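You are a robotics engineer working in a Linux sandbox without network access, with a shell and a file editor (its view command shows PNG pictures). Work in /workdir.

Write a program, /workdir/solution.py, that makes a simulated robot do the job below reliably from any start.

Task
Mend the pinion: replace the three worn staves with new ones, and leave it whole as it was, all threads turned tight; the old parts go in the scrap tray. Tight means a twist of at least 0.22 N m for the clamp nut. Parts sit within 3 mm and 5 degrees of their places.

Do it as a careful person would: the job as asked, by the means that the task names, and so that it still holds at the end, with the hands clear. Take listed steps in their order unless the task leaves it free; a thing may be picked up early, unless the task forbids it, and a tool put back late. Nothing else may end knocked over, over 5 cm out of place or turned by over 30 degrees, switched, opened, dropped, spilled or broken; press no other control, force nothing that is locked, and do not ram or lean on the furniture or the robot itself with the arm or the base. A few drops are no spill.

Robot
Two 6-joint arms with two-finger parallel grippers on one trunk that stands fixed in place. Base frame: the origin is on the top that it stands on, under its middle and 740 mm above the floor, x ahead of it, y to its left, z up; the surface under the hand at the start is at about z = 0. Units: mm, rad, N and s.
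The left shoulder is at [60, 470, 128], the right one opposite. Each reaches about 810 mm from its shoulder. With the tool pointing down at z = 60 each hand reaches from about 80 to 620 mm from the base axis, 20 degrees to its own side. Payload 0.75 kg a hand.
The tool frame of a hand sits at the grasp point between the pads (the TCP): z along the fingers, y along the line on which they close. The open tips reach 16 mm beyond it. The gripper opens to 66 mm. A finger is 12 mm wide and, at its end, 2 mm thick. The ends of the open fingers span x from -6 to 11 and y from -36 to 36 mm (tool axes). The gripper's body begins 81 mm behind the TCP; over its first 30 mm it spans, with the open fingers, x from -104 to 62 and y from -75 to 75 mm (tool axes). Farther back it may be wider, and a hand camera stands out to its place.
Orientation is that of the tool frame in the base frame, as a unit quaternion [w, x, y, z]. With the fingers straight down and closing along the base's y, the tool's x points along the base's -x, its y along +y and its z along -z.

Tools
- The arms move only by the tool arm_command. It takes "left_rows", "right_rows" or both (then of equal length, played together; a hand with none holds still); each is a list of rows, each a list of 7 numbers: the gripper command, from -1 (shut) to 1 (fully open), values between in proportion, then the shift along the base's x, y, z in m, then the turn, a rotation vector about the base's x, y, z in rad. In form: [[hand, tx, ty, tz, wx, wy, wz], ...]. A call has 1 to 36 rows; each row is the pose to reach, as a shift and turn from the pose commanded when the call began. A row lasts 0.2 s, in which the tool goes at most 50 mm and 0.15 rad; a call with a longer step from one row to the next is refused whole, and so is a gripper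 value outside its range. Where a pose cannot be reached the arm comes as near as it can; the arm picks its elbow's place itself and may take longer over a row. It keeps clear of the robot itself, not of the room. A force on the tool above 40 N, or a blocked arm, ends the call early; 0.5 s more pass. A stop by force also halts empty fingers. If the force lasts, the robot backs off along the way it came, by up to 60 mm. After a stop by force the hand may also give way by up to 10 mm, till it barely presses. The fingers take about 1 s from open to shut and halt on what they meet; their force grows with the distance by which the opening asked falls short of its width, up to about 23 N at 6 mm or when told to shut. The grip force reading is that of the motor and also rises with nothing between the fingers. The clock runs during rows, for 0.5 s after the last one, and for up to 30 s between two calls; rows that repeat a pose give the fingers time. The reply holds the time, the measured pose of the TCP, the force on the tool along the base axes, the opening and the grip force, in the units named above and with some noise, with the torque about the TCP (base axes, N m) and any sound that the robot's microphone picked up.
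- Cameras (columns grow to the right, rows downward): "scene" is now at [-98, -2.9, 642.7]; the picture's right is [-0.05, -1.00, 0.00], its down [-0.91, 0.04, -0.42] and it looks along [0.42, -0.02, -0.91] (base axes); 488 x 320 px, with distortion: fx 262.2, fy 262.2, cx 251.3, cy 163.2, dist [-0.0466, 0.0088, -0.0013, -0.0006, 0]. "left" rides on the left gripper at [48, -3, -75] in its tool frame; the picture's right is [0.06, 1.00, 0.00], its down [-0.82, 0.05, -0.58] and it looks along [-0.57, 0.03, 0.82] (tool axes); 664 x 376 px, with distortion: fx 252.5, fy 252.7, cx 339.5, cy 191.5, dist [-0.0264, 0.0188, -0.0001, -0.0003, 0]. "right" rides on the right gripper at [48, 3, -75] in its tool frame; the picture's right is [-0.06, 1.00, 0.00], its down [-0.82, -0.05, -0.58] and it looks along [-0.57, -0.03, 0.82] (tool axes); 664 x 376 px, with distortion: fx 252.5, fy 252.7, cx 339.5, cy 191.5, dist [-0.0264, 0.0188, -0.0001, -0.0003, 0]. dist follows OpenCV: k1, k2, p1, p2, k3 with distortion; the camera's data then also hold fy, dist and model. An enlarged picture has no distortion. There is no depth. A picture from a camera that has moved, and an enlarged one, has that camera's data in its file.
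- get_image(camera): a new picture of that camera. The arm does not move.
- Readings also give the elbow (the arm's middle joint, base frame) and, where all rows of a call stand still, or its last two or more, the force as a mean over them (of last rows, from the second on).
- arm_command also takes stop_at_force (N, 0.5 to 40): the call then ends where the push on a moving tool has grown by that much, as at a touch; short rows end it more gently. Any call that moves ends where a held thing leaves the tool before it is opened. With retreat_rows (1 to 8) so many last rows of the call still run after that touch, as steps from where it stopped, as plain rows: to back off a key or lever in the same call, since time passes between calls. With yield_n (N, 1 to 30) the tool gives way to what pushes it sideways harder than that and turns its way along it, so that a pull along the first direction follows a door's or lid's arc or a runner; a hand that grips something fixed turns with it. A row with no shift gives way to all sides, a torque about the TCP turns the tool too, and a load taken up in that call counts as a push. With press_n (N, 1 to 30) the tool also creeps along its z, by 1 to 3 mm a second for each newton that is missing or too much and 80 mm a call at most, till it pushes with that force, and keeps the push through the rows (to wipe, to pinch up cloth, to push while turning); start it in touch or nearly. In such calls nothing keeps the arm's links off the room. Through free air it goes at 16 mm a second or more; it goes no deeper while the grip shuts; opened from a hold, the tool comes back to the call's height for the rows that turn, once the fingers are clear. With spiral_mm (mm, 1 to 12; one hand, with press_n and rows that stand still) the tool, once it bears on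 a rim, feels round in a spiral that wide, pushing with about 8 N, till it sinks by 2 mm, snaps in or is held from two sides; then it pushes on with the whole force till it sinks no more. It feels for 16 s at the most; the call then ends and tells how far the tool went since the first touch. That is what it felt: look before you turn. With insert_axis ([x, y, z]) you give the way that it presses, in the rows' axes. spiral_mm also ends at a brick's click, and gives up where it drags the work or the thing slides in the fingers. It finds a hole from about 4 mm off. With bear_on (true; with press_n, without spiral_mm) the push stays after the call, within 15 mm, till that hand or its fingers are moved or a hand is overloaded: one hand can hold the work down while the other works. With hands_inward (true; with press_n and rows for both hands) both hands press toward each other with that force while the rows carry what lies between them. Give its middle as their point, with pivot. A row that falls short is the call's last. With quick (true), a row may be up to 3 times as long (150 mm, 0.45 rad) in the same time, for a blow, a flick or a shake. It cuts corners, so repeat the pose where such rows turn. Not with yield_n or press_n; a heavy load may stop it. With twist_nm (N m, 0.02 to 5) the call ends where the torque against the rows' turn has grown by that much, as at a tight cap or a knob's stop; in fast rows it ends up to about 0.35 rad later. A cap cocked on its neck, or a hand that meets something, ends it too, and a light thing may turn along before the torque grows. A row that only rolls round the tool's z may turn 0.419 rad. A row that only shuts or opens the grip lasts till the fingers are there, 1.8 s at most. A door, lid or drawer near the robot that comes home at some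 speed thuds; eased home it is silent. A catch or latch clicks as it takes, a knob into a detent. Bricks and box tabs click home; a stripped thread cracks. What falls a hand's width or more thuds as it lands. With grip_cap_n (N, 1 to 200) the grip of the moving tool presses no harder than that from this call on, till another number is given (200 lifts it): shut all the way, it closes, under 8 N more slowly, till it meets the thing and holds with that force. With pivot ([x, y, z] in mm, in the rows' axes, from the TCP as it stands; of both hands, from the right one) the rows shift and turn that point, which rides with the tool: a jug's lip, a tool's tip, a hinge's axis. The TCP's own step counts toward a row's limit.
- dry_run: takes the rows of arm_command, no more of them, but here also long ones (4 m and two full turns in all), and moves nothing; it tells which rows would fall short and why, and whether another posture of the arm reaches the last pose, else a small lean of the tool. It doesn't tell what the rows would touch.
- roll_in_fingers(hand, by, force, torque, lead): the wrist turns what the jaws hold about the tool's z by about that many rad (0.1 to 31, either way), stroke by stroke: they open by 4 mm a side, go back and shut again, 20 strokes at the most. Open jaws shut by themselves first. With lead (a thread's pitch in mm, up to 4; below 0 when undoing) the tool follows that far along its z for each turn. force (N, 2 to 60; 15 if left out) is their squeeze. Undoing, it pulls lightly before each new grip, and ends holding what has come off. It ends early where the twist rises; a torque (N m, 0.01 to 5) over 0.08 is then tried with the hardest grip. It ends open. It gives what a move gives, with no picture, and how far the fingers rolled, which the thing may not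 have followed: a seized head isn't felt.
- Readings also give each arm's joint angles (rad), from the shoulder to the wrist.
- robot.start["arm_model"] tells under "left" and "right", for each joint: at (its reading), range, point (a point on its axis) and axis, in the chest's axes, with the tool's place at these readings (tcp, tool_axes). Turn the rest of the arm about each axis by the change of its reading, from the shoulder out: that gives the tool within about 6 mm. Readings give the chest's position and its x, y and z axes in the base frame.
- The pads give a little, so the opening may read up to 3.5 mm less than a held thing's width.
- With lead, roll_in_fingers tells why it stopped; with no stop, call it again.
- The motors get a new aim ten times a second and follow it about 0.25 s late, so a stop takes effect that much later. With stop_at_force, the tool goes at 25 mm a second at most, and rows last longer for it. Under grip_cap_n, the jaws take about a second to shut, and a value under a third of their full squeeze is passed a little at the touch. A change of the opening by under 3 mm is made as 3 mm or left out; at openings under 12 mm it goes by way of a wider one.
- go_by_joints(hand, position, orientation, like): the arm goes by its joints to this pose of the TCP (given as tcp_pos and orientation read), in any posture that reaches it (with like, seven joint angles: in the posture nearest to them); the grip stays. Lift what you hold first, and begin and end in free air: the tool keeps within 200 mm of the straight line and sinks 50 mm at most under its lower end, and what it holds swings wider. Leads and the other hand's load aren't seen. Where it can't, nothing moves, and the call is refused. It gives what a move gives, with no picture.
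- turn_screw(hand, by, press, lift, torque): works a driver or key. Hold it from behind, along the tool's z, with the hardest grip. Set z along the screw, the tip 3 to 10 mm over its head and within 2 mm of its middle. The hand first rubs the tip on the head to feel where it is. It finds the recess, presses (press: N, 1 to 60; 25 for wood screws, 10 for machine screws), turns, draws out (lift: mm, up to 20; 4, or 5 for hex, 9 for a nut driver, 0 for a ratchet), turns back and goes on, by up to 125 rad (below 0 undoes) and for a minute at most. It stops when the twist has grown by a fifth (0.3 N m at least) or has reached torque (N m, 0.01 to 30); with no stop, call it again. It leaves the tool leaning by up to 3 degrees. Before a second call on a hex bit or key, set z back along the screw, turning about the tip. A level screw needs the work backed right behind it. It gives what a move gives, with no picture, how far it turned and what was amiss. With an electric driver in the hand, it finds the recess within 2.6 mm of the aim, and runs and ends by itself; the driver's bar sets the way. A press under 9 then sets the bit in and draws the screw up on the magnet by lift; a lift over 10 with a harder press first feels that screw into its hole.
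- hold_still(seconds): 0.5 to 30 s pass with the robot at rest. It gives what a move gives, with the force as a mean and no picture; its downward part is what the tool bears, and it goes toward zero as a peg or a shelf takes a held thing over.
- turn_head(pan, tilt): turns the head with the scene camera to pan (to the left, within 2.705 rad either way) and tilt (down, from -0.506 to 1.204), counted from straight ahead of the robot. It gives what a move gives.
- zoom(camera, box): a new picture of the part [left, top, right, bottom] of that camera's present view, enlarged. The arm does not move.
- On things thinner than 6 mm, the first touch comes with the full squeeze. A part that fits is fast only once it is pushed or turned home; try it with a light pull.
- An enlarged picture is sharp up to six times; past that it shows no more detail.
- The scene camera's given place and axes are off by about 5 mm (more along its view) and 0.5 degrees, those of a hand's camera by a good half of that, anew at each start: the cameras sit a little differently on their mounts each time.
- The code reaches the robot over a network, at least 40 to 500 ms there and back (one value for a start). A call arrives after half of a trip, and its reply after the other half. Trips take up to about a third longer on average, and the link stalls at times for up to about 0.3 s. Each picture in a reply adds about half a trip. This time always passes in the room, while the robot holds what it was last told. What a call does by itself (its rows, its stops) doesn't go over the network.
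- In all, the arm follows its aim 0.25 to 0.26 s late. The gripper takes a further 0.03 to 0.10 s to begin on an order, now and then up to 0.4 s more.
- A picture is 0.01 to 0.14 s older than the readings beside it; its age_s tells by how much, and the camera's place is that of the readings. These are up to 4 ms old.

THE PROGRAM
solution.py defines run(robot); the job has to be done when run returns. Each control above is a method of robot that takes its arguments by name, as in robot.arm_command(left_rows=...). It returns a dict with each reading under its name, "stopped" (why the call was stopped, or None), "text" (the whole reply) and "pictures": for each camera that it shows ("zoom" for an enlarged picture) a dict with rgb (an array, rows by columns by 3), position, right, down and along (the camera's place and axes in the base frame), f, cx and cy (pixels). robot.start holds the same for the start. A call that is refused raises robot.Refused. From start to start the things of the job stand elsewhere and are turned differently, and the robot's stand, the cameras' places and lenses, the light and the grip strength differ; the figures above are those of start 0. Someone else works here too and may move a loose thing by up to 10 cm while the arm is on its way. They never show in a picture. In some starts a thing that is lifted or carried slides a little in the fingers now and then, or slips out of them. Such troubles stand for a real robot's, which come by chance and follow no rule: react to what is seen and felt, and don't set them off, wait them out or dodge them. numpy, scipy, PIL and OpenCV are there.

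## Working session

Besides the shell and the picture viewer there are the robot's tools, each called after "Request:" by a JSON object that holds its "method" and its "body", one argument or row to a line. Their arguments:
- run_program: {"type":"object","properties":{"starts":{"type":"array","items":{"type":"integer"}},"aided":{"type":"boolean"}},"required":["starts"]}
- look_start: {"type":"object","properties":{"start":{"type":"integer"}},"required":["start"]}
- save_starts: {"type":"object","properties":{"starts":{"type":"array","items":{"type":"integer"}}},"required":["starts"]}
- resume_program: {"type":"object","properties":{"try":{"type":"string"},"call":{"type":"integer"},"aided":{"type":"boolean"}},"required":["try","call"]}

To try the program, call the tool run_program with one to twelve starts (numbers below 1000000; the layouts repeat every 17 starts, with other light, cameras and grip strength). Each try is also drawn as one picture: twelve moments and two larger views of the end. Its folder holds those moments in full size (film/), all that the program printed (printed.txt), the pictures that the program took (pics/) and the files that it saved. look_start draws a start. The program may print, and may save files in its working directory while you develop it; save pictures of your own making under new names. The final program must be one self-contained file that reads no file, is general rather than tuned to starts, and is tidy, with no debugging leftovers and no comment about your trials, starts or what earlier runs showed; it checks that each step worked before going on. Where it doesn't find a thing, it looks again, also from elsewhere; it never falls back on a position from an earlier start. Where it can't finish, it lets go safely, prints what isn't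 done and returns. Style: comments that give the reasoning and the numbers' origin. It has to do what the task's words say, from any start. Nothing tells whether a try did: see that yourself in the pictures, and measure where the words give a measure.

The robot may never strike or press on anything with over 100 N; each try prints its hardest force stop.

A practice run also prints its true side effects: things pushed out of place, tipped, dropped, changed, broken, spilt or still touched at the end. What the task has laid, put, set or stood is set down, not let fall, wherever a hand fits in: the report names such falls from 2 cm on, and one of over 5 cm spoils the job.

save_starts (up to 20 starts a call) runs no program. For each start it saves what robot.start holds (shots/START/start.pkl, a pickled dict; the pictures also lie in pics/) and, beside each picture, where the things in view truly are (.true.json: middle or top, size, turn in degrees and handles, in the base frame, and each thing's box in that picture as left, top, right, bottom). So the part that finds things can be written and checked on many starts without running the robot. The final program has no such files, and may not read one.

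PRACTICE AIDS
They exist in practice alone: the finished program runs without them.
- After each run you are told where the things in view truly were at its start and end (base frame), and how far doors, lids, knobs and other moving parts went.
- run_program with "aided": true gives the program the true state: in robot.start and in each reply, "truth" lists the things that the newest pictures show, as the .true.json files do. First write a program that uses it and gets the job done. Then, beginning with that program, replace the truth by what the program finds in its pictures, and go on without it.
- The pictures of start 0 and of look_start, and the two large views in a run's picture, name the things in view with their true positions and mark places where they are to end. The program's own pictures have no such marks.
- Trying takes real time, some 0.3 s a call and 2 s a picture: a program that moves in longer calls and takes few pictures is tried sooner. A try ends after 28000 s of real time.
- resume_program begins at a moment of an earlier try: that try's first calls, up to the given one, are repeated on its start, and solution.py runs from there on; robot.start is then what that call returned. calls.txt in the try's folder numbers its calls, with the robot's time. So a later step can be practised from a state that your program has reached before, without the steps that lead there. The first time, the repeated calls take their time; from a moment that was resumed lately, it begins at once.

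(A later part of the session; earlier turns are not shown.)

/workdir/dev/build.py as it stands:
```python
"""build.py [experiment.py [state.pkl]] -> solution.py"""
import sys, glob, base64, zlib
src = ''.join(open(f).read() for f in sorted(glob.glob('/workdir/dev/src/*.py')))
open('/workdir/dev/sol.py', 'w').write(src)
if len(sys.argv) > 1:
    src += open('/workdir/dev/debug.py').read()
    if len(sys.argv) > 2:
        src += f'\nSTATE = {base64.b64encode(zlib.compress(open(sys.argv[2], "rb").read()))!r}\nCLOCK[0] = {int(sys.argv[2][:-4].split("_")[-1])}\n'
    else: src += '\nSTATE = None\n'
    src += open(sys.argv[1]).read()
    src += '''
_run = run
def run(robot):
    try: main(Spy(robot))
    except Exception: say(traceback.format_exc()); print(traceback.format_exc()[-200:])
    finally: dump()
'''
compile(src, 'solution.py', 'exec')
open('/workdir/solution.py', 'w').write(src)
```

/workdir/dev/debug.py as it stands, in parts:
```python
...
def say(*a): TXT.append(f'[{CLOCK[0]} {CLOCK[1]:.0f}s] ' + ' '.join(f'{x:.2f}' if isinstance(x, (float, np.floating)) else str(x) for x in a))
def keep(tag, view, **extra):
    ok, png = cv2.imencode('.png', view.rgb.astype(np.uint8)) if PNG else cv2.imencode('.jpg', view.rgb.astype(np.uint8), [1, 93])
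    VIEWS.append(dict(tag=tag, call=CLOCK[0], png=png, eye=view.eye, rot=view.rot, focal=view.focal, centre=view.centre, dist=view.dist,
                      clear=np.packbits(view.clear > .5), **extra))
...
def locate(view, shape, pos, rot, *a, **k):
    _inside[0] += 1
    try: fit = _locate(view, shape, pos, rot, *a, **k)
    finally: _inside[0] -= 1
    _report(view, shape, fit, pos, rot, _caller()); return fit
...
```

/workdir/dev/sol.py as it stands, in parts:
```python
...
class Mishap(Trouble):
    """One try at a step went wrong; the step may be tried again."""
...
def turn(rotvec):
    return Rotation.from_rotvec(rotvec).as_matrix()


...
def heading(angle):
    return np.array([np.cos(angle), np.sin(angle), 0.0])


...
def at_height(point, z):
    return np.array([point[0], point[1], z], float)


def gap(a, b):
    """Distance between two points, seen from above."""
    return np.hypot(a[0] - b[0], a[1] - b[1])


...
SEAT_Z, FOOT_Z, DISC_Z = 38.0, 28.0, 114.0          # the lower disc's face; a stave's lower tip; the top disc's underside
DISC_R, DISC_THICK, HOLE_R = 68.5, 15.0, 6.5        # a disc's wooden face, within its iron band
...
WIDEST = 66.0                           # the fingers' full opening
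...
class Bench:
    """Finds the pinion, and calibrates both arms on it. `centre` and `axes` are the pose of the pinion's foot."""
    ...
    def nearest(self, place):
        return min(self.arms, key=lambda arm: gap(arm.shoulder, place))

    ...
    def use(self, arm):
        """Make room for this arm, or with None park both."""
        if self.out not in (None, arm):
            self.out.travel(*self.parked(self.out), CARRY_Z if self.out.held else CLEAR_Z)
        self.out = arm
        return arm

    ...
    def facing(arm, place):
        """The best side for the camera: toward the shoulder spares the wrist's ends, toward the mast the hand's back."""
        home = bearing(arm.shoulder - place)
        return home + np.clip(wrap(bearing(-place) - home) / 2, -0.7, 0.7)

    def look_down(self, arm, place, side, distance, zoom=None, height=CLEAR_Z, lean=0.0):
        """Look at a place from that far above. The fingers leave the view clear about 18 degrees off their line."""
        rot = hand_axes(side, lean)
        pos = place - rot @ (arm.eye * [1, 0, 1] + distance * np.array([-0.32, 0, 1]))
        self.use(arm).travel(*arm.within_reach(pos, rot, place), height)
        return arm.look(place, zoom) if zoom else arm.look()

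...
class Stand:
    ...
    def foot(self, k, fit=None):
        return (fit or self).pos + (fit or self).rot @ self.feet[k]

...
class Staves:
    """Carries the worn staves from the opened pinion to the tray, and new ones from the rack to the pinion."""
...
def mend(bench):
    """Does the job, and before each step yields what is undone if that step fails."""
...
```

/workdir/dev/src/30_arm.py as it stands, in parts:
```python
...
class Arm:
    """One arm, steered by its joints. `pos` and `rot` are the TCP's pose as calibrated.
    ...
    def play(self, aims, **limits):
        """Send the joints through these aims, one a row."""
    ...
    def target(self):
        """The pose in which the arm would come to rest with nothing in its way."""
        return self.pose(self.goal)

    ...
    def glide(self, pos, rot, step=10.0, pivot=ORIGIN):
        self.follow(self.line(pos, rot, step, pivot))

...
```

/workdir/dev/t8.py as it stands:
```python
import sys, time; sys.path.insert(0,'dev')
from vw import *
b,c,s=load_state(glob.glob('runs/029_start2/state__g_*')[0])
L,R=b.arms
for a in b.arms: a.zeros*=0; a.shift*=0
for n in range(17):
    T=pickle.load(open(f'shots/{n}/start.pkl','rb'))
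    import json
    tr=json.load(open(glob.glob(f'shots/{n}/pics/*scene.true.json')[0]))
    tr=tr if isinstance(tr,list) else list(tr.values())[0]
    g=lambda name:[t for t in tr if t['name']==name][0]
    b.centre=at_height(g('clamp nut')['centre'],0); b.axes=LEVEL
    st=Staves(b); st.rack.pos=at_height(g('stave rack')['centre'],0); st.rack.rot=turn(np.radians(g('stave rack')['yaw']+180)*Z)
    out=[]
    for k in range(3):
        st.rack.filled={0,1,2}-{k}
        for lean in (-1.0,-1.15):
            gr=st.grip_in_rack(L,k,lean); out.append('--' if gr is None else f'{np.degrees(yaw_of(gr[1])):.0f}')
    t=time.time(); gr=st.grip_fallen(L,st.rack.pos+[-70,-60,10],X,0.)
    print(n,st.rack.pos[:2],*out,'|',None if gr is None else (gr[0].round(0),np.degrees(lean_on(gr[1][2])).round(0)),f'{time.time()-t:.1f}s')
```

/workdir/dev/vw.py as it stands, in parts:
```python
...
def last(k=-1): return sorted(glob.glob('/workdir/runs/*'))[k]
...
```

```bash
cd /workdir; python3 - <<'EOF'
import json,glob
d=json.load(open(glob.glob('shots/0/pics/*scene.true.json')[0])); print(d.keys(), str(d)[:400])
EOF
```

```text
dict_keys(['time_s', 'things']) {'time_s': 0.0, 'things': [{'name': 'pale stave', 'centre': [298.0, 333.0, 54.0], 'size': [20.0, 20.0, 96.0], 'yaw': -94.0, 'tilt': 0, 'foot_top_z': [6.0, 102.0], 'box': [106, 117, 126, 139]}, {'name': 'pale stave', 'centre': [230.0, 75.0, 76.0], 'size': [20.0, 20.0, 96.0], 'yaw': -90.0, 'tilt': 0, 'foot_top_z': [28.0, 124.0]}, {'name': 'pale stave', 'centre': [294.0, 273.0, 54.0], 'size': [20.0, 
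```

```bash
cd /workdir; sed -i "s/    tr=tr if isinstance.*/    tr=tr['things']/" dev/t8.py; python3 dev/t8.py
```

```text
0 [294. 273.] 172 -174 -180 -166 -171 -171 | (array([192., 213.,  19.]), np.float64(33.0)) 0.1s
1 [384. 223.] -162 -162 -55 -55 -148 -148 | (array([282., 163.,  19.]), np.float64(33.0)) 0.1s
2 [128. 277.] 147 147 150 150 155 155 | (array([ 26., 217.,  19.]), np.float64(33.0)) 0.1s
3 [349. 247.] -174 -160 -167 -153 -160 -160 | (array([247., 187.,  19.]), np.float64(33.0)) 0.1s
4 [407. 220.] -146 -146 -155 -141 -164 -150 | (array([309., 160.,  18.]), np.float64(4.0)) 0.1s
5 [174. 275.] 150 150 160 160 174 174 | (array([ 72., 215.,  19.]), np.float64(33.0)) 0.1s
6 [137. 274.] 152 152 166 166 166 166 | (array([ 35., 214.,  19.]), np.float64(33.0)) 0.1s
7 [157. 250.] 156 156 125 -177 179 179 | (array([ 55., 190.,  19.]), np.float64(33.0)) 0.1s
8 [134. 170.] -16 -16 -173 -173 147 147 | None 0.1s
9 [204. 234.] 152 167 162 162 173 173 | (array([102., 174.,  19.]), np.float64(33.0)) 0.1s
10 [277. 257.] 167 -179 176 -170 -174 -174 | (array([175., 197.,  19.]), np.float64(33.0)) 0.1s
11 [263. 296.] 169 -176 180 180 -168 -168 | (array([161., 236.,  19.]), np.float64(33.0)) 0.1s
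12 [233. 288.] 167 -178 174 174 -177 -177 | (array([131., 228.,  19.]), np.float64(33.0)) 0.1s
13 [355. 272.] -170 -56 -64 -64 -158 -143 | (array([253., 212.,  19.]), np.float64(33.0)) 0.1s
14 [209. 216.] -163 -163 161 161 169 169 | (array([107., 156.,  19.]), np.float64(33.0)) 0.1s
15 [ 85. 178.] -139 -139 -168 -168 149 149 | (array([-17., 118.,  19.]), np.float64(33.0)) 0.1s
16 [191. 230.] 155 170 159 159 164 164 | (array([ 89., 170.,  19.]), np.float64(33.0)) 0.1s
```

```bash
cd /workdir; cat > dev/slips.py <<'EOF'

RNG = None; SLIPS = [0]
def emulate_slip(arm):
    SLIPS[0] += 1
    arm.opening = arm.width + 6; arm.play([arm.aim] * 4)
    arm.opening = 0; arm.play([arm.aim] * 7)
    raise Mishap('emulated slip did not empty the hand')
def slips_on(robot, chance=0.6, most=5, heights=(14, 20, 30), sides=(0, 5, 6, 7, 8, 20), who=('draw',)):
    global RNG
    RNG = np.random.default_rng(int(abs(robot.start['left_tcp_pos'][0] * robot.start['right_tcp_pos'][1]) * 100))
    _lift = Arm.lift; last = [False]
    def lift(self, by, step=10.0):
        if self.held and _sys._getframe(1).f_code.co_name in who and by > 15:
            if SLIPS[0] < most and not last[0] and RNG.random() < chance:
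                last[0] = True
                h, s = RNG.choice(heights), RNG.choice(sides)
                _lift(self, h, step)
                p, r = self.target(); self.glide(p + s * heading(RNG.uniform(0, 6.3)), r, 4)
                say('!! SLIP', h, s); emulate_slip(self)
            last[0] = False
        return _lift(self, by, step)
    Arm.lift = lift
EOF
cat dev/slips.py > dev/y7.py; cat >> dev/y7.py <<'EOF'
def see_fallen(self, place):
    b = self.bench; robot = b.robot
    arm = b.nearest(place); arm.opening = WIDEST
    floor = SEAT_Z if gap(place, self.cage.pos) < DISC_R else 0
    vs = []; seen = {}
    for side in (0, 1.3, -1.3):
        v = b.look_down(arm, at_height(place, floor + 30), b.facing(arm, place) + side, 260, lean=0.3)
        vs.append(v)
        for t in robot.truth:
            if t['name'] in ('pale stave', 'worn stave'): seen[tuple(t['centre'])] = t
        keep('fallen', v, truth=robot.truth, place=place, cage=(self.cage.pos, self.cage.rot, set(self.cage.filled)), rack=(self.rack.pos, self.rack.rot, set(self.rack.filled)), tray=self.tray, side=arm.side)
    off = b.centre - np.array([round((b.centre[0] - 145) / 50) * 50 + 145, round((b.centre[1] - 40) / 50) * 50 + 40, 0])
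    known = [s.foot(k) + 48 * Z for s in (self.cage, self.rack) if s.pos is not None for k in s.filled]
    for t in seen.values():
        c = np.array(t['centre']) + off
        if gap(c, place) < 80 and all(np.linalg.norm(c - k) > 9 for k in known) and gap(c, self.tray[0]) > 80 and (self.rack.pos is not None or t['name'] == 'worn stave'):
            tilt = np.radians(t['tilt'])
            fit = max((locate(v, middle_shape, c, turn(tilt * Y), [3, 3, 2, .03, .03, .1], 6, np.arange(48) * np.pi / 24 if tilt > .05 else (0.,)) for v in vs), key=lambda f: f.count)
            say('FALLEN', t['name'], c, t['tilt'], fit.pos, fit.rot[:, 2]); VIEWS[-1]['lost'] = (c, fit.rot[:, 2])
            return fit.pos, fit.rot[:, 2]
    say('FALLEN none at', place)
Staves.see_fallen = see_fallen
def main(robot):
    slips_on(robot)
    b = Bench(robot)
    for what in mend(b):
        if 'top disc is not back' in what: break
    b.use(None)
EOF
python3 dev/build.py dev/y7.py
```

```text
(no output)
```

Request:
{"method": "run_program", "body": {
  "starts": [0,1,2,8,9,13,14,16],
  "aided": true
}}

```text
start 0: the program ran to its end; ended at 399 s after 154 calls; force stops 0; side effects: none; picture: runs/030_start0/film.png
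truly, at the start (base frame, mm): pale stave middle [298.0, 333.0, 54.0], turned -94.0 degrees; pale stave middle [230.0, 75.0, 76.0], turned -90.0 degrees; pale stave middle [294.0, 273.0, 54.0], turned -94.0 degrees; pale stave middle [160.0, 75.0, 76.0], turned -90.0 degrees; pale stave middle [290.0, 213.0, 54.0], turned -94.0 degrees; pale stave middle [160.0, 5.0, 76.0], turned -90.0 degrees; top disc middle [195.0, 40.0, 133.0], turned -90.0 degrees; clamp nut middle [195.0, 40.0, 165.0], turned -90.0 degrees; worn stave middle [145.0, 40.0, 76.0], turned -90.0 degrees; scrap top [234.0, -188.0, 4.0], turned -118.0 degrees; stave rack middle [294.0, 273.0, 8.0], turned -94.0 degrees; lantern leaflet middle [459.0, -210.0, 133.0], turned -90.0 degrees; scrap tray middle [234.0, -188.0, 18.0], turned -118.0 degrees
truly, at the end (base frame, mm): pale stave middle [195.0, -10.0, 76.0], turned -90.0 degrees; pale stave middle [298.0, 333.0, 54.0], turned -94.0 degrees; pale stave middle [245.0, 40.0, 76.0], turned -90.0 degrees; pale stave middle [230.0, 75.0, 76.0], turned -90.0 degrees; pale stave middle [294.0, 273.0, 54.0], turned -94.0 degrees; pale stave middle [160.0, 75.0, 76.0], turned -90.0 degrees; pale stave middle [290.0, 213.0, 54.0], turned -94.0 degrees; pale stave middle [160.0, 5.0, 76.0], turned -90.0 degrees; top disc middle [130.0, 289.0, 19.0], turned 149.0 degrees; clamp nut middle [374.0, 106.0, 13.0], turned -106.0 degrees; worn stave middle [230.0, 5.0, 76.0], turned -90.0 degrees; worn stave middle [197.0, 84.0, 77.0], turned -90.0 degrees; worn stave middle [145.0, 40.0, 76.0], turned -90.0 degrees; scrap top [234.0, -188.0, 4.0], turned -118.0 degrees; stave rack middle [294.0, 273.0, 8.0], turned -94.0 degrees; lantern leaflet middle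 [459.0, -210.0, 133.0], turned -90.0 degrees
ion.py", line 1328, in disc_off
    fit = self.find_disc()
  File "solution.py", line 1192, in find_disc
    raise Trouble('the top disc was not found')
<run_path>.Trouble: the top disc was not found

start 1: the program ran to its end; ended at 1078 s after 433 calls; force stops 0; side effects: none; picture: runs/030_start1/film.png
truly, at the start (base frame, mm): pale stave middle [245.0, -60.0, 76.0], turned -90.0 degrees; pale stave middle [402.0, 280.0, 54.0], turned -108.0 degrees; pale stave middle [280.0, 25.0, 76.0], turned -90.0 degrees; pale stave middle [384.0, 223.0, 54.0], turned -108.0 degrees; pale stave middle [210.0, 25.0, 76.0], turned -90.0 degrees; pale stave middle [365.0, 166.0, 54.0], turned -108.0 degrees; pale stave middle [210.0, -45.0, 76.0], turned -90.0 degrees; top disc middle [245.0, -10.0, 133.0], turned -90.0 degrees; clamp nut middle [245.0, -10.0, 165.0], turned -90.0 degrees; worn stave middle [280.0, -45.0, 76.0], turned -90.0 degrees; worn stave middle [245.0, 40.0, 76.0], turned -90.0 degrees; worn stave middle [195.0, -10.0, 76.0], turned -90.0 degrees; scrap top [218.0, -265.0, 4.0], turned -106.0 degrees; scrap tray middle [218.0, -265.0, 18.0], turned -106.0 degrees; stave rack middle [384.0, 223.0, 8.0], turned -108.0 degrees; lantern leaflet middle [510.0, -273.0, 133.0], turned -101.0 degrees
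truly, at the end (base frame, mm): pale stave middle [245.0, -60.0, 76.0], turned -90.0 degrees; pale stave middle [280.0, -45.0, 76.0], turned 22.0 degrees; pale stave middle [295.0, -10.0, 76.0], turned -90.0 degrees; pale stave middle [280.0, 25.0, 76.0], turned -90.0 degrees; pale stave middle [195.0, -10.0, 76.0], turned 104.0 degrees; pale stave middle [210.0, 25.0, 76.0], turned -90.0 degrees; pale stave middle [245.0, 40.0, 76.0], turned 169.0 degrees; pale stave middle [210.0, -45.0, 76.0], turned -90.0 degrees; top disc middle [68.0, -174.0, 19.0], turned -74.0 degrees; clamp nut middle [365.0, -146.0, 13.0], turned 102.0 degrees; worn stave middle [221.0, -260.0, 14.0], turned 75.0 degrees; worn stave middle [206.0, -301.0, 14.0], turned -106.0 degrees; worn stave middle [229.0, -216.0, 14.0], turned -105.0 degrees; scrap top [221.0, -265.0, 4.0], turned -105.0 degrees; lantern leaflet middle [510.0, -273.0, 133.0], turned -101.0 degrees; scrap tray middle [221.0, -265.0, 18.0], turned -105.0 degrees

start 2: the program ran to its end; ended at 754 s after 279 calls; force stops 0; side effects: none; picture: runs/030_start2/film.png
truly, at the start (base frame, mm): pale stave middle [121.0, 337.0, 54.0], turned -83.0 degrees; pale stave middle [128.0, 277.0, 54.0], turned -83.0 degrees; pale stave middle [110.0, 75.0, 76.0], turned -90.0 degrees; pale stave middle [135.0, 217.0, 54.0], turned -83.0 degrees; pale stave middle [110.0, 5.0, 76.0], turned -90.0 degrees; top disc middle [145.0, 40.0, 133.0], turned -90.0 degrees; clamp nut middle [145.0, 40.0, 165.0], turned -90.0 degrees; worn stave middle [95.0, 40.0, 76.0], turned -90.0 degrees; scrap top [152.0, -180.0, 4.0], turned -126.0 degrees; stave rack middle [128.0, 277.0, 8.0], turned -83.0 degrees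; lantern leaflet middle [401.0, -137.0, 133.0], turned -96.0 degrees
truly, at the end (base frame, mm): pale stave middle [145.0, -10.0, 76.0], turned -90.0 degrees; pale stave middle [121.0, 337.0, 54.0], turned -83.0 degrees; pale stave middle [195.0, 40.0, 76.0], turned -90.0 degrees; pale stave middle [180.0, 75.0, 76.0], turned -90.0 degrees; pale stave middle [128.0, 277.0, 54.0], turned -83.0 degrees; pale stave middle [110.0, 75.0, 76.0], turned -90.0 degrees; pale stave middle [135.0, 217.0, 54.0], turned -83.0 degrees; pale stave middle [110.0, 5.0, 76.0], turned -90.0 degrees; top disc middle [307.0, 195.0, 19.0], turned -60.0 degrees; clamp nut middle [265.0, 376.0, 13.0], turned -74.0 degrees; worn stave middle [180.0, 5.0, 76.0], turned -90.0 degrees; worn stave middle [174.0, -200.0, 14.0], turned 144.0 degrees; worn stave middle [3.0, 350.0, 10.0], turned -89.0 degrees; scrap top [152.0, -179.0, 4.0], turned -126.0 degrees; lantern leaflet middle [492.0, -172.0, 133.0], turned -106.0 degrees; scrap tray middle [152.0, -179.0, 18.0], turned -126.0 degrees
ile "solution.py", line 1678, in scrap
    raise Trouble('a worn stave has slipped from the fingers and was not found')
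<run_path>.Trouble: a worn stave has slipped from the fingers and was not found

start 8: the program ran to its end; ended at 1058 s after 381 calls; force stops 0; side effects: none; picture: runs/030_start8/film.png
truly, at the start (base frame, mm): pale stave middle [133.0, 230.0, 54.0], turned -89.0 degrees; pale stave middle [280.0, 75.0, 76.0], turned -90.0 degrees; pale stave middle [134.0, 170.0, 54.0], turned -89.0 degrees; pale stave middle [210.0, 75.0, 76.0], turned -90.0 degrees; pale stave middle [135.0, 110.0, 54.0], turned -89.0 degrees; pale stave middle [210.0, 5.0, 76.0], turned -90.0 degrees; top disc middle [245.0, 40.0, 133.0], turned -90.0 degrees; clamp nut middle [245.0, 40.0, 165.0], turned -90.0 degrees; worn stave middle [280.0, 5.0, 76.0], turned -90.0 degrees; worn stave middle [245.0, 90.0, 76.0], turned -90.0 degrees; worn stave middle [195.0, 40.0, 76.0], turned -90.0 degrees; scrap top [221.0, -259.0, 4.0], turned -113.0 degrees; stave rack middle [134.0, 170.0, 8.0], turned -89.0 degrees; scrap tray middle [221.0, -259.0, 18.0], turned -113.0 degrees
truly, at the end (base frame, mm): pale stave middle [245.0, -10.0, 76.0], turned -90.0 degrees; pale stave middle [245.0, 90.0, 76.0], turned -75.0 degrees; pale stave middle [295.0, 40.0, 76.0], turned -90.0 degrees; pale stave middle [280.0, 75.0, 76.0], turned -90.0 degrees; pale stave middle [196.0, 39.0, 76.0], turned -45.0 degrees; pale stave middle [210.0, 75.0, 76.0], turned -90.0 degrees; pale stave middle [280.0, 5.0, 76.0], turned 88.0 degrees; pale stave middle [210.0, 5.0, 76.0], turned -90.0 degrees; top disc middle [346.0, 239.0, 19.0], turned -63.0 degrees; clamp nut middle [532.0, 240.0, 13.0], turned -91.0 degrees; worn stave middle [223.0, -256.0, 14.0], turned 157.0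 degrees; worn stave middle [249.0, -279.0, 14.0], turned 157.0 degrees; worn stave middle [196.0, -242.0, 14.0], turned -23.0 degrees; scrap top [224.0, -252.0, 4.0], turned -113.0 degrees; scrap tray middle [224.0, -252.0, 18.0], turned -113.0 degrees; lantern leaflet middle [533.0, -158.0, 133.0], turned -80.0 degrees

start 9: the program ran to its end; ended at 783 s after 313 calls; force stops 0; side effects: none; picture: runs/030_start9/film.png
truly, at the start (base frame, mm): pale stave middle [295.0, -60.0, 76.0], turned -90.0 degrees; pale stave middle [228.0, 289.0, 54.0], turned -114.0 degrees; pale stave middle [330.0, 25.0, 76.0], turned -90.0 degrees; pale stave middle [204.0, 234.0, 54.0], turned -114.0 degrees; pale stave middle [260.0, 25.0, 76.0], turned -90.0 degrees; pale stave middle [179.0, 179.0, 54.0], turned -114.0 degrees; pale stave middle [260.0, -45.0, 76.0], turned -90.0 degrees; top disc middle [295.0, -10.0, 133.0], turned -90.0 degrees; clamp nut middle [295.0, -10.0, 165.0], turned -90.0 degrees; worn stave middle [330.0, -45.0, 76.0], turned -90.0 degrees; worn stave middle [295.0, 40.0, 76.0], turned -90.0 degrees; worn stave middle [245.0, -10.0, 76.0], turned -90.0 degrees; scrap top [257.0, -291.0, 4.0], turned -88.0 degrees; stave rack middle [204.0, 234.0, 8.0], turned -114.0 degrees; scrap tray middle [257.0, -291.0, 18.0], turned -88.0 degrees; lantern leaflet middle [582.0, -183.0, 133.0], turned -88.0 degrees
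truly, at the end (base frame, mm): pale stave middle [295.0, -60.0, 76.0], turned -90.0 degrees; pale stave middle [330.0, -44.0, 74.0], turned 33.0 degrees; pale stave middle [345.0, -10.0, 76.0], turned -90.0 degrees; pale stave middle [330.0, 25.0, 76.0], turned -90.0 degrees; pale stave middle [245.0, -10.0, 76.0], turned -99.0 degrees; pale stave middle [260.0, 25.0, 76.0], turned -90.0 degrees; pale stave middle [295.0, 40.0, 76.0], turned -168.0 degrees; pale stave middle [260.0, -45.0, 76.0], turned -90.0 degrees; top disc middle [93.0, -157.0, 19.0], turned -78.0 degrees; clamp nut middle [392.0, -158.0, 13.0], turned -80.0 degrees; worn stave middle [255.0, -287.0, 14.0], turned 93.0 degrees; worn stave middle [257.0, -331.0, 14.0], turned 93.0 degrees; worn stave middle [253.0, -242.0, 14.0], turned -87.0 degrees; scrap top [259.0, -291.0, 4.0], turned -87.0 degrees; stave rack middle [204.0, 234.0, 8.0], turned -114.0 degrees; scrap tray middle [259.0, -291.0, 18.0], turned -87.0 degrees
^^^^^^^^^^^^^^^^^^
  File "solution.py", line 1625, in pick_up
    raise Trouble('neither hand can get at a stave that has fallen')
<run_path>.Trouble: neither hand can get at a stave that has fallen

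start 13: the program ran to its end; ended at 780 s after 290 calls; force stops 0; side effects: none; picture: runs/030_start13/film.png
truly, at the start (base frame, mm): pale stave middle [384.0, 325.0, 54.0], turned -118.0 degrees; pale stave middle [355.0, 272.0, 54.0], turned -118.0 degrees; pale stave middle [160.0, 75.0, 76.0], turned -90.0 degrees; pale stave middle [326.0, 219.0, 54.0], turned -118.0 degrees; pale stave middle [160.0, 5.0, 76.0], turned -90.0 degrees; top disc middle [195.0, 40.0, 133.0], turned -90.0 degrees; clamp nut middle [195.0, 40.0, 165.0], turned -90.0 degrees; worn stave middle [145.0, 40.0, 76.0], turned -90.0 degrees; scrap top [265.0, -191.0, 4.0], turned -59.0 degrees; stave rack middle [355.0, 272.0, 8.0], turned -118.0 degrees; scrap tray middle [265.0, -191.0, 18.0], turned -59.0 degrees; lantern leaflet middle [482.0, -146.0, 133.0], turned -91.0 degrees
truly, at the end (base frame, mm): pale stave middle [195.0, -10.0, 76.0], turned -90.0 degrees; pale stave middle [231.0, 5.0, 76.0], turned 2.0 degrees; pale stave middle [245.0, 40.0, 76.0], turned -90.0 degrees; pale stave middle [230.0, 75.0, 76.0], turned -90.0 degrees; pale stave middle [145.0, 40.0, 76.0], turned -120.0 degrees; pale stave middle [160.0, 75.0, 76.0], turned -90.0 degrees; pale stave middle [195.0, 90.0, 76.0], turned 160.0 degrees; pale stave middle [160.0, 5.0, 76.0], turned -90.0 degrees; top disc middle [77.0, 228.0, 19.0], turned -103.0 degrees; clamp nut middle [239.0, 317.0, 13.0], turned -90.0 degrees; worn stave middle [270.0, -195.0, 14.0], turned 31.0 degrees; worn stave middle [296.0, -179.0, 14.0], turned -148.0 degrees; worn stave middle [241.0, -203.0, 14.0], turned -149.0 degrees; scrap top [269.0, -195.0, 4.0], turned -59.0 degrees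; stave rack middle [354.0, 273.0, 8.0], turned -118.0 degrees; scrap tray middle [269.0, -195.0, 18.0], turned -59.0 degrees

start 14: the program ran to its end; ended at 855 s after 308 calls; force stops 0; side effects: none; picture: runs/030_start14/film.png
truly, at the start (base frame, mm): pale stave middle [295.0, -10.0, 76.0], turned -90.0 degrees; pale stave middle [217.0, 276.0, 54.0], turned -98.0 degrees; pale stave middle [330.0, 75.0, 76.0], turned -90.0 degrees; pale stave middle [209.0, 216.0, 54.0], turned -98.0 degrees; pale stave middle [260.0, 75.0, 76.0], turned -90.0 degrees; pale stave middle [200.0, 157.0, 54.0], turned -98.0 degrees; pale stave middle [260.0, 5.0, 76.0], turned -90.0 degrees; top disc middle [295.0, 40.0, 133.0], turned -90.0 degrees; clamp nut middle [295.0, 40.0, 165.0], turned -90.0 degrees; worn stave middle [295.0, 90.0, 76.0], turned -90.0 degrees; worn stave middle [245.0, 40.0, 76.0], turned -90.0 degrees; scrap top [266.0, -213.0, 4.0], turned -80.0 degrees; stave rack middle [209.0, 216.0, 8.0], turned -98.0 degrees; scrap tray middle [266.0, -213.0, 18.0], turned -80.0 degrees
truly, at the end (base frame, mm): pale stave middle [295.0, -10.0, 76.0], turned -90.0 degrees; pale stave middle [330.0, 5.0, 76.0], turned 32.0 degrees; pale stave middle [345.0, 40.0, 76.0], turned -90.0 degrees; pale stave middle [330.0, 75.0, 76.0], turned -90.0 degrees; pale stave middle [245.0, 40.0, 76.0], turned -78.0 degrees; pale stave middle [260.0, 75.0, 76.0], turned -90.0 degrees; pale stave middle [296.0, 89.0, 76.0], turned -165.0 degrees; pale stave middle [260.0, 5.0, 76.0], turned -90.0 degrees; top disc middle [433.0, 217.0, 19.0], turned -67.0 degrees; clamp nut middle [72.0, 145.0, 13.0], turned -135.0 degrees; worn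 stave middle [264.0, -212.0, 14.0], turned 100.0 degrees; worn stave middle [272.0, -251.0, 14.0], turned -80.0 degrees; worn stave middle [260.0, -164.0, 14.0], turned -80.0 degrees; scrap top [266.0, -213.0, 4.0], turned -80.0 degrees; scrap tray middle [266.0, -213.0, 18.0], turned -80.0 degrees; stave rack middle [208.0, 217.0, 8.0], turned -98.0 degrees

start 16: the program ran to its end; ended at 754 s after 298 calls; force stops 0; side effects: none; picture: runs/030_start16/film.png
truly, at the start (base frame, mm): pale stave middle [295.0, -110.0, 76.0], turned -90.0 degrees; pale stave middle [181.0, 290.0, 54.0], turned -80.0 degrees; pale stave middle [330.0, -25.0, 76.0], turned -90.0 degrees; pale stave middle [191.0, 230.0, 54.0], turned -80.0 degrees; pale stave middle [260.0, -25.0, 76.0], turned -90.0 degrees; pale stave middle [202.0, 171.0, 54.0], turned -80.0 degrees; pale stave middle [260.0, -95.0, 76.0], turned -90.0 degrees; top disc middle [295.0, -60.0, 133.0], turned -90.0 degrees; clamp nut middle [295.0, -60.0, 165.0], turned -90.0 degrees; worn stave middle [330.0, -95.0, 76.0], turned -90.0 degrees; worn stave middle [295.0, -10.0, 76.0], turned -90.0 degrees; worn stave middle [245.0, -60.0, 76.0], turned -90.0 degrees; scrap top [227.0, -260.0, 4.0], turned -126.0 degrees; scrap tray middle [227.0, -260.0, 18.0], turned -126.0 degrees; lantern leaflet middle [545.0, -263.0, 133.0], turned -86.0 degrees; stave rack middle [191.0, 230.0, 8.0], turned -80.0 degrees
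truly, at the end (base frame, mm): pale stave middle [295.0, -110.0, 76.0], turned -90.0 degrees; pale stave middle [295.0, -10.0, 76.0], turned -158.0 degrees; pale stave middle [345.0, -60.0, 76.0], turned -90.0 degrees; pale stave middle [330.0, -25.0, 76.0], turned -90.0 degrees; pale stave middle [245.0, -60.0, 76.0], turned -79.0 degrees; pale stave middle [260.0, -25.0, 76.0], turned -90.0 degrees; pale stave middle [330.0, -95.0, 76.0], turned 82.0 degrees; pale stave middle [260.0, -95.0, 76.0], turned -90.0 degrees; top disc middle [62.0, -171.0, 19.0], turned -65.0 degrees; clamp nut middle [342.0, -396.0, 13.0], turned -106.0 degrees; worn stave middle [225.0, -258.0, 14.0], turned 144.0 degrees; worn stave middle [252.0, -273.0, 14.0], turned 144.0 degrees; worn stave middle [201.0, -241.0, 14.0], turned -36.0 degrees; scrap top [228.0, -258.0, 4.0], turned -126.0 degrees; scrap tray middle [228.0, -258.0, 18.0], turned -126.0 degrees; stave rack middle [191.0, 231.0, 8.0], turned -80.0 degrees
```

```bash
cd /workdir; for s in 0 1 2 8 9 13 14 16; do echo "--- $s"; grep -E "!!|STOPPED|FALLEN|== [sr]" runs/030_start$s/say.txt | cut -c1-150 | sed 's/the commanded pose.*//; s/real.*//'; done; grep -A40 "== disc_off" runs/030_start0/say.txt | cut -c1-190 | head -50
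```

```text
--- 0
[135 366s] STOPPED arm_command stopped in row 9 (left hand): the held thing left the tool; 
[135 366s] !! Mishap the left arm was stopped: stopped in row 9 (left hand): the held thing left the tool; 
[154 399s] !! Trouble the top disc was not found find_disc<disc_off
--- 1
[142 364s] == scrap 
[165 424s] == scrap 
[183 470s] == scrap 
[204 525s] == renew 6 
[231 585s] == renew 7 
[241 607s] !! SLIP 14 6
[243 611s] !! Mishap the left arm was stopped: it lost its hold play<emulate_slip
[252 633s] FALLEN pale stave [325.24 245.64  16.  ] 99 [326.66 243.89  14.32] [-0.92  0.35 -0.16]
[271 679s] !! Mishap the stave had to be laid down hand_to<renew
[281 702s] FALLEN pale stave [144.24 178.64  10.  ] 90 [144.99 179.32   9.54] [ 0.83 -0.56  0.  ]
[308 770s] !! Mishap the stave had to be stood in the rack for a better grip renew<attempt
[336 831s] == renew 8 
[348 859s] !! SLIP 30 5
[350 862s] !! Mishap the left arm was stopped: it lost its hold play<emulate_slip
[359 884s] FALLEN pale stave [461.24 254.64  15.  ] 99 [467.75 251.67  14.26] [-0.99  0.   -0.12]
[361 892s] !! Mishap the stave was not seen take<pick_up
[371 921s] FALLEN pale stave [461.24 254.64  15.  ] 99 [467.13 252.61  15.5 ] [-0.99  0.01 -0.13]
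[373 929s] !! Mishap the stave was not seen take<pick_up
[383 958s] FALLEN pale stave [461.24 254.64  15.  ] 99 [461.89 253.44  14.69] [ 0.97 -0.18 -0.14]
[404 1007s] !! Mishap the stave had to be stood in the rack for a better grip renew<attempt
--- 2
[169 442s] == scrap 
[194 512s] == scrap 
[204 536s] !! SLIP 30 5
[206 540s] !! Mishap the right arm was stopped: it lost its hold play<emulate_slip
[218 578s] FALLEN none at [101.26  42.05  60.26]
[227 606s] FALLEN none at [ 25. 111.   0.]
[234 629s] FALLEN none at [ 202. -231.    0.]
[241 650s] FALLEN none at [247. 231.   0.]
[249 670s] FALLEN none at [589.  87.   0.]
[255 689s] FALLEN none at [460. 480.   0.]
[264 712s] FALLEN none at [  91. -243.    0.]
[272 732s] FALLEN none at [466. -72.   0.]
[279 754s] FALLEN none at [592. 318.   0.]
[279 754s] !! Trouble a worn stave has slipped from the fingers and was not found scrap<attempt
--- 8
[162 459s] == scrap 
[185 528s] == scrap 
[193 550s] !! SLIP 20 8
[195 554s] !! Mishap emulated slip did not empty the hand emulate_slip<lift
[209 593s] == scrap 
[227 649s] == renew 6 
[241 686s] !! SLIP 30 0
[243 690s] !! Mishap the left arm was stopped: it lost its hold play<emulate_slip
[252 715s] FALLEN pale stave [123.49 275.61  21.  ] 109 [123.4  274.42  21.75] [-0.14  0.94 -0.3 ]
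[269 767s] !! Mishap the stave had to be laid down hand_to<renew
[278 791s] FALLEN pale stave [459.49 374.61  10.  ] 90 [464.77 369.6   13.9 ] [-0.98 -0.2   0.02]
[303 858s] !! Mishap the stave had to be stood in the rack for a better grip renew<attempt
[326 915s] == renew 7 
[338 947s] !! SLIP 20 8
[340 951s] !! Mishap emulated slip did not empty the hand emulate_slip<lift
[356 987s] == renew 8 
--- 9
[158 409s] == scrap 
[167 433s] !! SLIP 20 8
[169 438s] !! Mishap emulated slip did not empty the hand emulate_slip<lift
[183 472s] == scrap 
[202 518s] == scrap 
[220 567s] == renew 6 
[232 593s] !! SLIP 30 5
[234 597s] !! Mishap emulated slip did not empty the hand emulate_slip<lift
[250 629s] == renew 7 
[266 668s] !! Mishap the stave does not go into its hole in the opened pinion insert<renew
[278 690s] == renew 8 
[289 722s] !! Mishap the stave has swivelled in the fingers, which calls for another approach insert<renew
[302 749s] !! Mishap the stave does not stand in its hole in the opened pinion insert<renew
[313 782s] FALLEN pale stave [335.09 -40.26  74.  ] 39 [334.22 -39.62  73.84] [-0.45  0.45  0.77]
[313 782s] !! Trouble neither hand can get at a stave that has fallen pick_up<renew
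--- 13
[150 411s] == scrap 
[161 442s] !! SLIP 20 7
[163 446s] !! Mishap emulated slip did not empty the hand emulate_slip<lift
[177 485s] == scrap 
[197 542s] == scrap 
[204 561s] !! SLIP 14 0
[206 565s] !! Mishap emulated slip did not empty the hand emulate_slip<lift
[220 605s] == renew 6 
[243 659s] == renew 7 
[254 685s] !! SLIP 14 6
[256 689s] !! Mishap emulated slip did not empty the hand emulate_slip<lift
[267 714s] == renew 8 
--- 14
[148 428s] == scrap 
[169 489s] == scrap 
[179 515s] !! SLIP 20 0
[181 519s] !! Mishap emulated slip did not empty the hand emulate_slip<lift
[195 556s] == scrap 
[213 610s] == renew 6 
[225 640s] !! SLIP 20 8
[227 645s] !! Mishap emulated slip did not empty the hand emulate_slip<lift
[243 682s] == renew 7 
[263 732s] == renew 8 
[273 757s] !! SLIP 30 0
[275 762s] !! Mishap the left arm was stopped: it lost its hold play<emulate_slip
[284 786s] FALLEN pale stave [226.48 280.3   54.  ] 0 [226.06 280.86  53.88] [ 0. -0.  1.]
--- 16
[156 405s] == scrap 
[167 433s] !! SLIP 20 8
[169 437s] !! Mishap emulated slip did not empty the hand emulate_slip<lift
[183 473s] == scrap 
[203 522s] == scrap 
[211 543s] !! SLIP 20 20
[213 547s] !! Mishap emulated slip did not empty the hand emulate_slip<lift
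[227 584s] == renew 6 
[250 636s] == renew 7 
[262 664s] !! SLIP 20 20
[264 668s] !! Mishap emulated slip did not empty the hand emulate_slip<lift
[275 691s] == renew 8 
[124 336s] == disc_off real 250
[124 336s] CHECKPOINT disc_off
[125 341s]   l.travel (1) look_down pos [178.8  53.1 244.5] lag [-1.3  0.6  0.8] w 66.00 tz 0.04 
[126 341s] FIT see_disc<find_disc [192.41  44.28 113.31] moved [ 0.06 -0.35 -0.69] [-0.26  0.1   0.14] share 0.89 n 291
[127 345s]   l.travel (1) come_down pos [195.5  42.4 179.5] lag [ 0.2 -0.   0.2] w 66.00 tz 0.02 
[130 351s]   l.place (3) come_down pos [195.6  42.7 177. ] lag [ 0.1  0.1 -0.1] w 66.00 tz 0.03 
[131 354s]   l.lower (1) come_down pos [196.5  40.5 148.8] lag [ 1.2 -1.8 -0.5] w 66.00 tz 0.02 
[132 356s]   l.fingers 0 (1) seize pos [197.3  41.6 148.7] lag [ 2.  -0.8 -0.7] w 40.80 tz -0.01 
[135 366s] STOPPED arm_command stopped in row 9 (left hand): the held thing left the tool; the commanded pose is now the measured one
[135 366s] TEXT arm_command ['stopped in row 9 (left hand): the held thing left the tool; the commanded pose is now the measured one']
[135 366s] !! Mishap the left arm was stopped: stopped in row 9 (left hand): the held thing left the tool; the commanded pose is now the measured one play<follow
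[137 369s]   l.fingers 26.00 (1) come_clear pos [160.8 160.9 219.9] lag [ 0.4 -0.9  7.6] w 26.00 tz -0.10 
[138 372s]   l.glide (1) come_clear pos [159.9 160.4 248.6] lag [-0.5 -1.4  6.3] w 26.00 tz 0.00 
[141 377s]   l.travel (3) look_down pos [179.4  52.  243.7] lag [-0.8 -0.1  0.8] w 26.00 tz 0.01 
[142 377s] FIT see_disc<find_disc [200.16  38.17 111.67] moved [ 7.75 -6.1  -1.64] [-0.03  0.64 44.94] share 0.22 n 56
[143 382s]   l.travel (1) use pos [289.5 400.6 322.3] lag [-0.5  0.6  2.3] w 26.00 tz -0.01 
[145 387s]   l.travel (1) look_down pos [119.7 311.7 130. ] lag [-0.3 -0.6  0.3] w 26.00 tz 0.01 
[146 387s] FIT see_disc<find_disc [121.43 286.19  -1.49] moved [-11.57 -19.81  -1.49] [-1.3   1.07 63.13] share 0.18 n 46
[149 395s]   l.travel (1) look_down pos [119.6 424.7 129.5] lag [ 0.9  1.  -0.1] w 26.00 tz -0.01 
[150 395s] FIT see_disc<find_disc [141.11 438.8   -0.31] moved [ 8.11 12.8  -0.31] [ 0.29 -0.27  9.76] share 0.16 n 42
[154 399s] !! Trouble the top disc was not found find_disc<disc_off
[154 399s] Traceback (most recent call last):
  File "solution.py", line 1955, in run
    try: main(Spy(robot))
         ~~~~^^^^^^^^^^^^
  File "solution.py", line 1949, in main
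    for what in mend(b):
                ~~~~^^^
  File "solution.py", line 1772, in mend
    attempt(bench, clamp.disc_off)
    ~~~~~~~^^^^^^^^^^^^^^^^^^^^^^^
  File "solution.py", line 1890, in attempt
    return _attempt(bench, step, *d)
  File "solution.py", line 1756, in attempt
    return step(*details)
  File "solution.py", line 1328, in disc_off
    fit = self.find_disc()
  File "solution.py", line 1192, in find_disc
    raise Trouble('the top disc was not found')
<run_path>.Trouble: the top disc was not found
```

```bash
cd /workdir; python3 dev/vw.py runs/030_start0 2 1.0 142 146 144 154; ls runs/030_start0/film | head -20
```

```text
[('see_disc', 142), ('overview', 144), ('see_disc', 146), ('overview', 154)]
00_0s.png
01_19s.png
02_44s.png
03_68s.png
04_87s.png
05_110s.png
06_145s.png
07_187s.png
08_235s.png
09_318s.png
10_382s.png
11_399s.png
```

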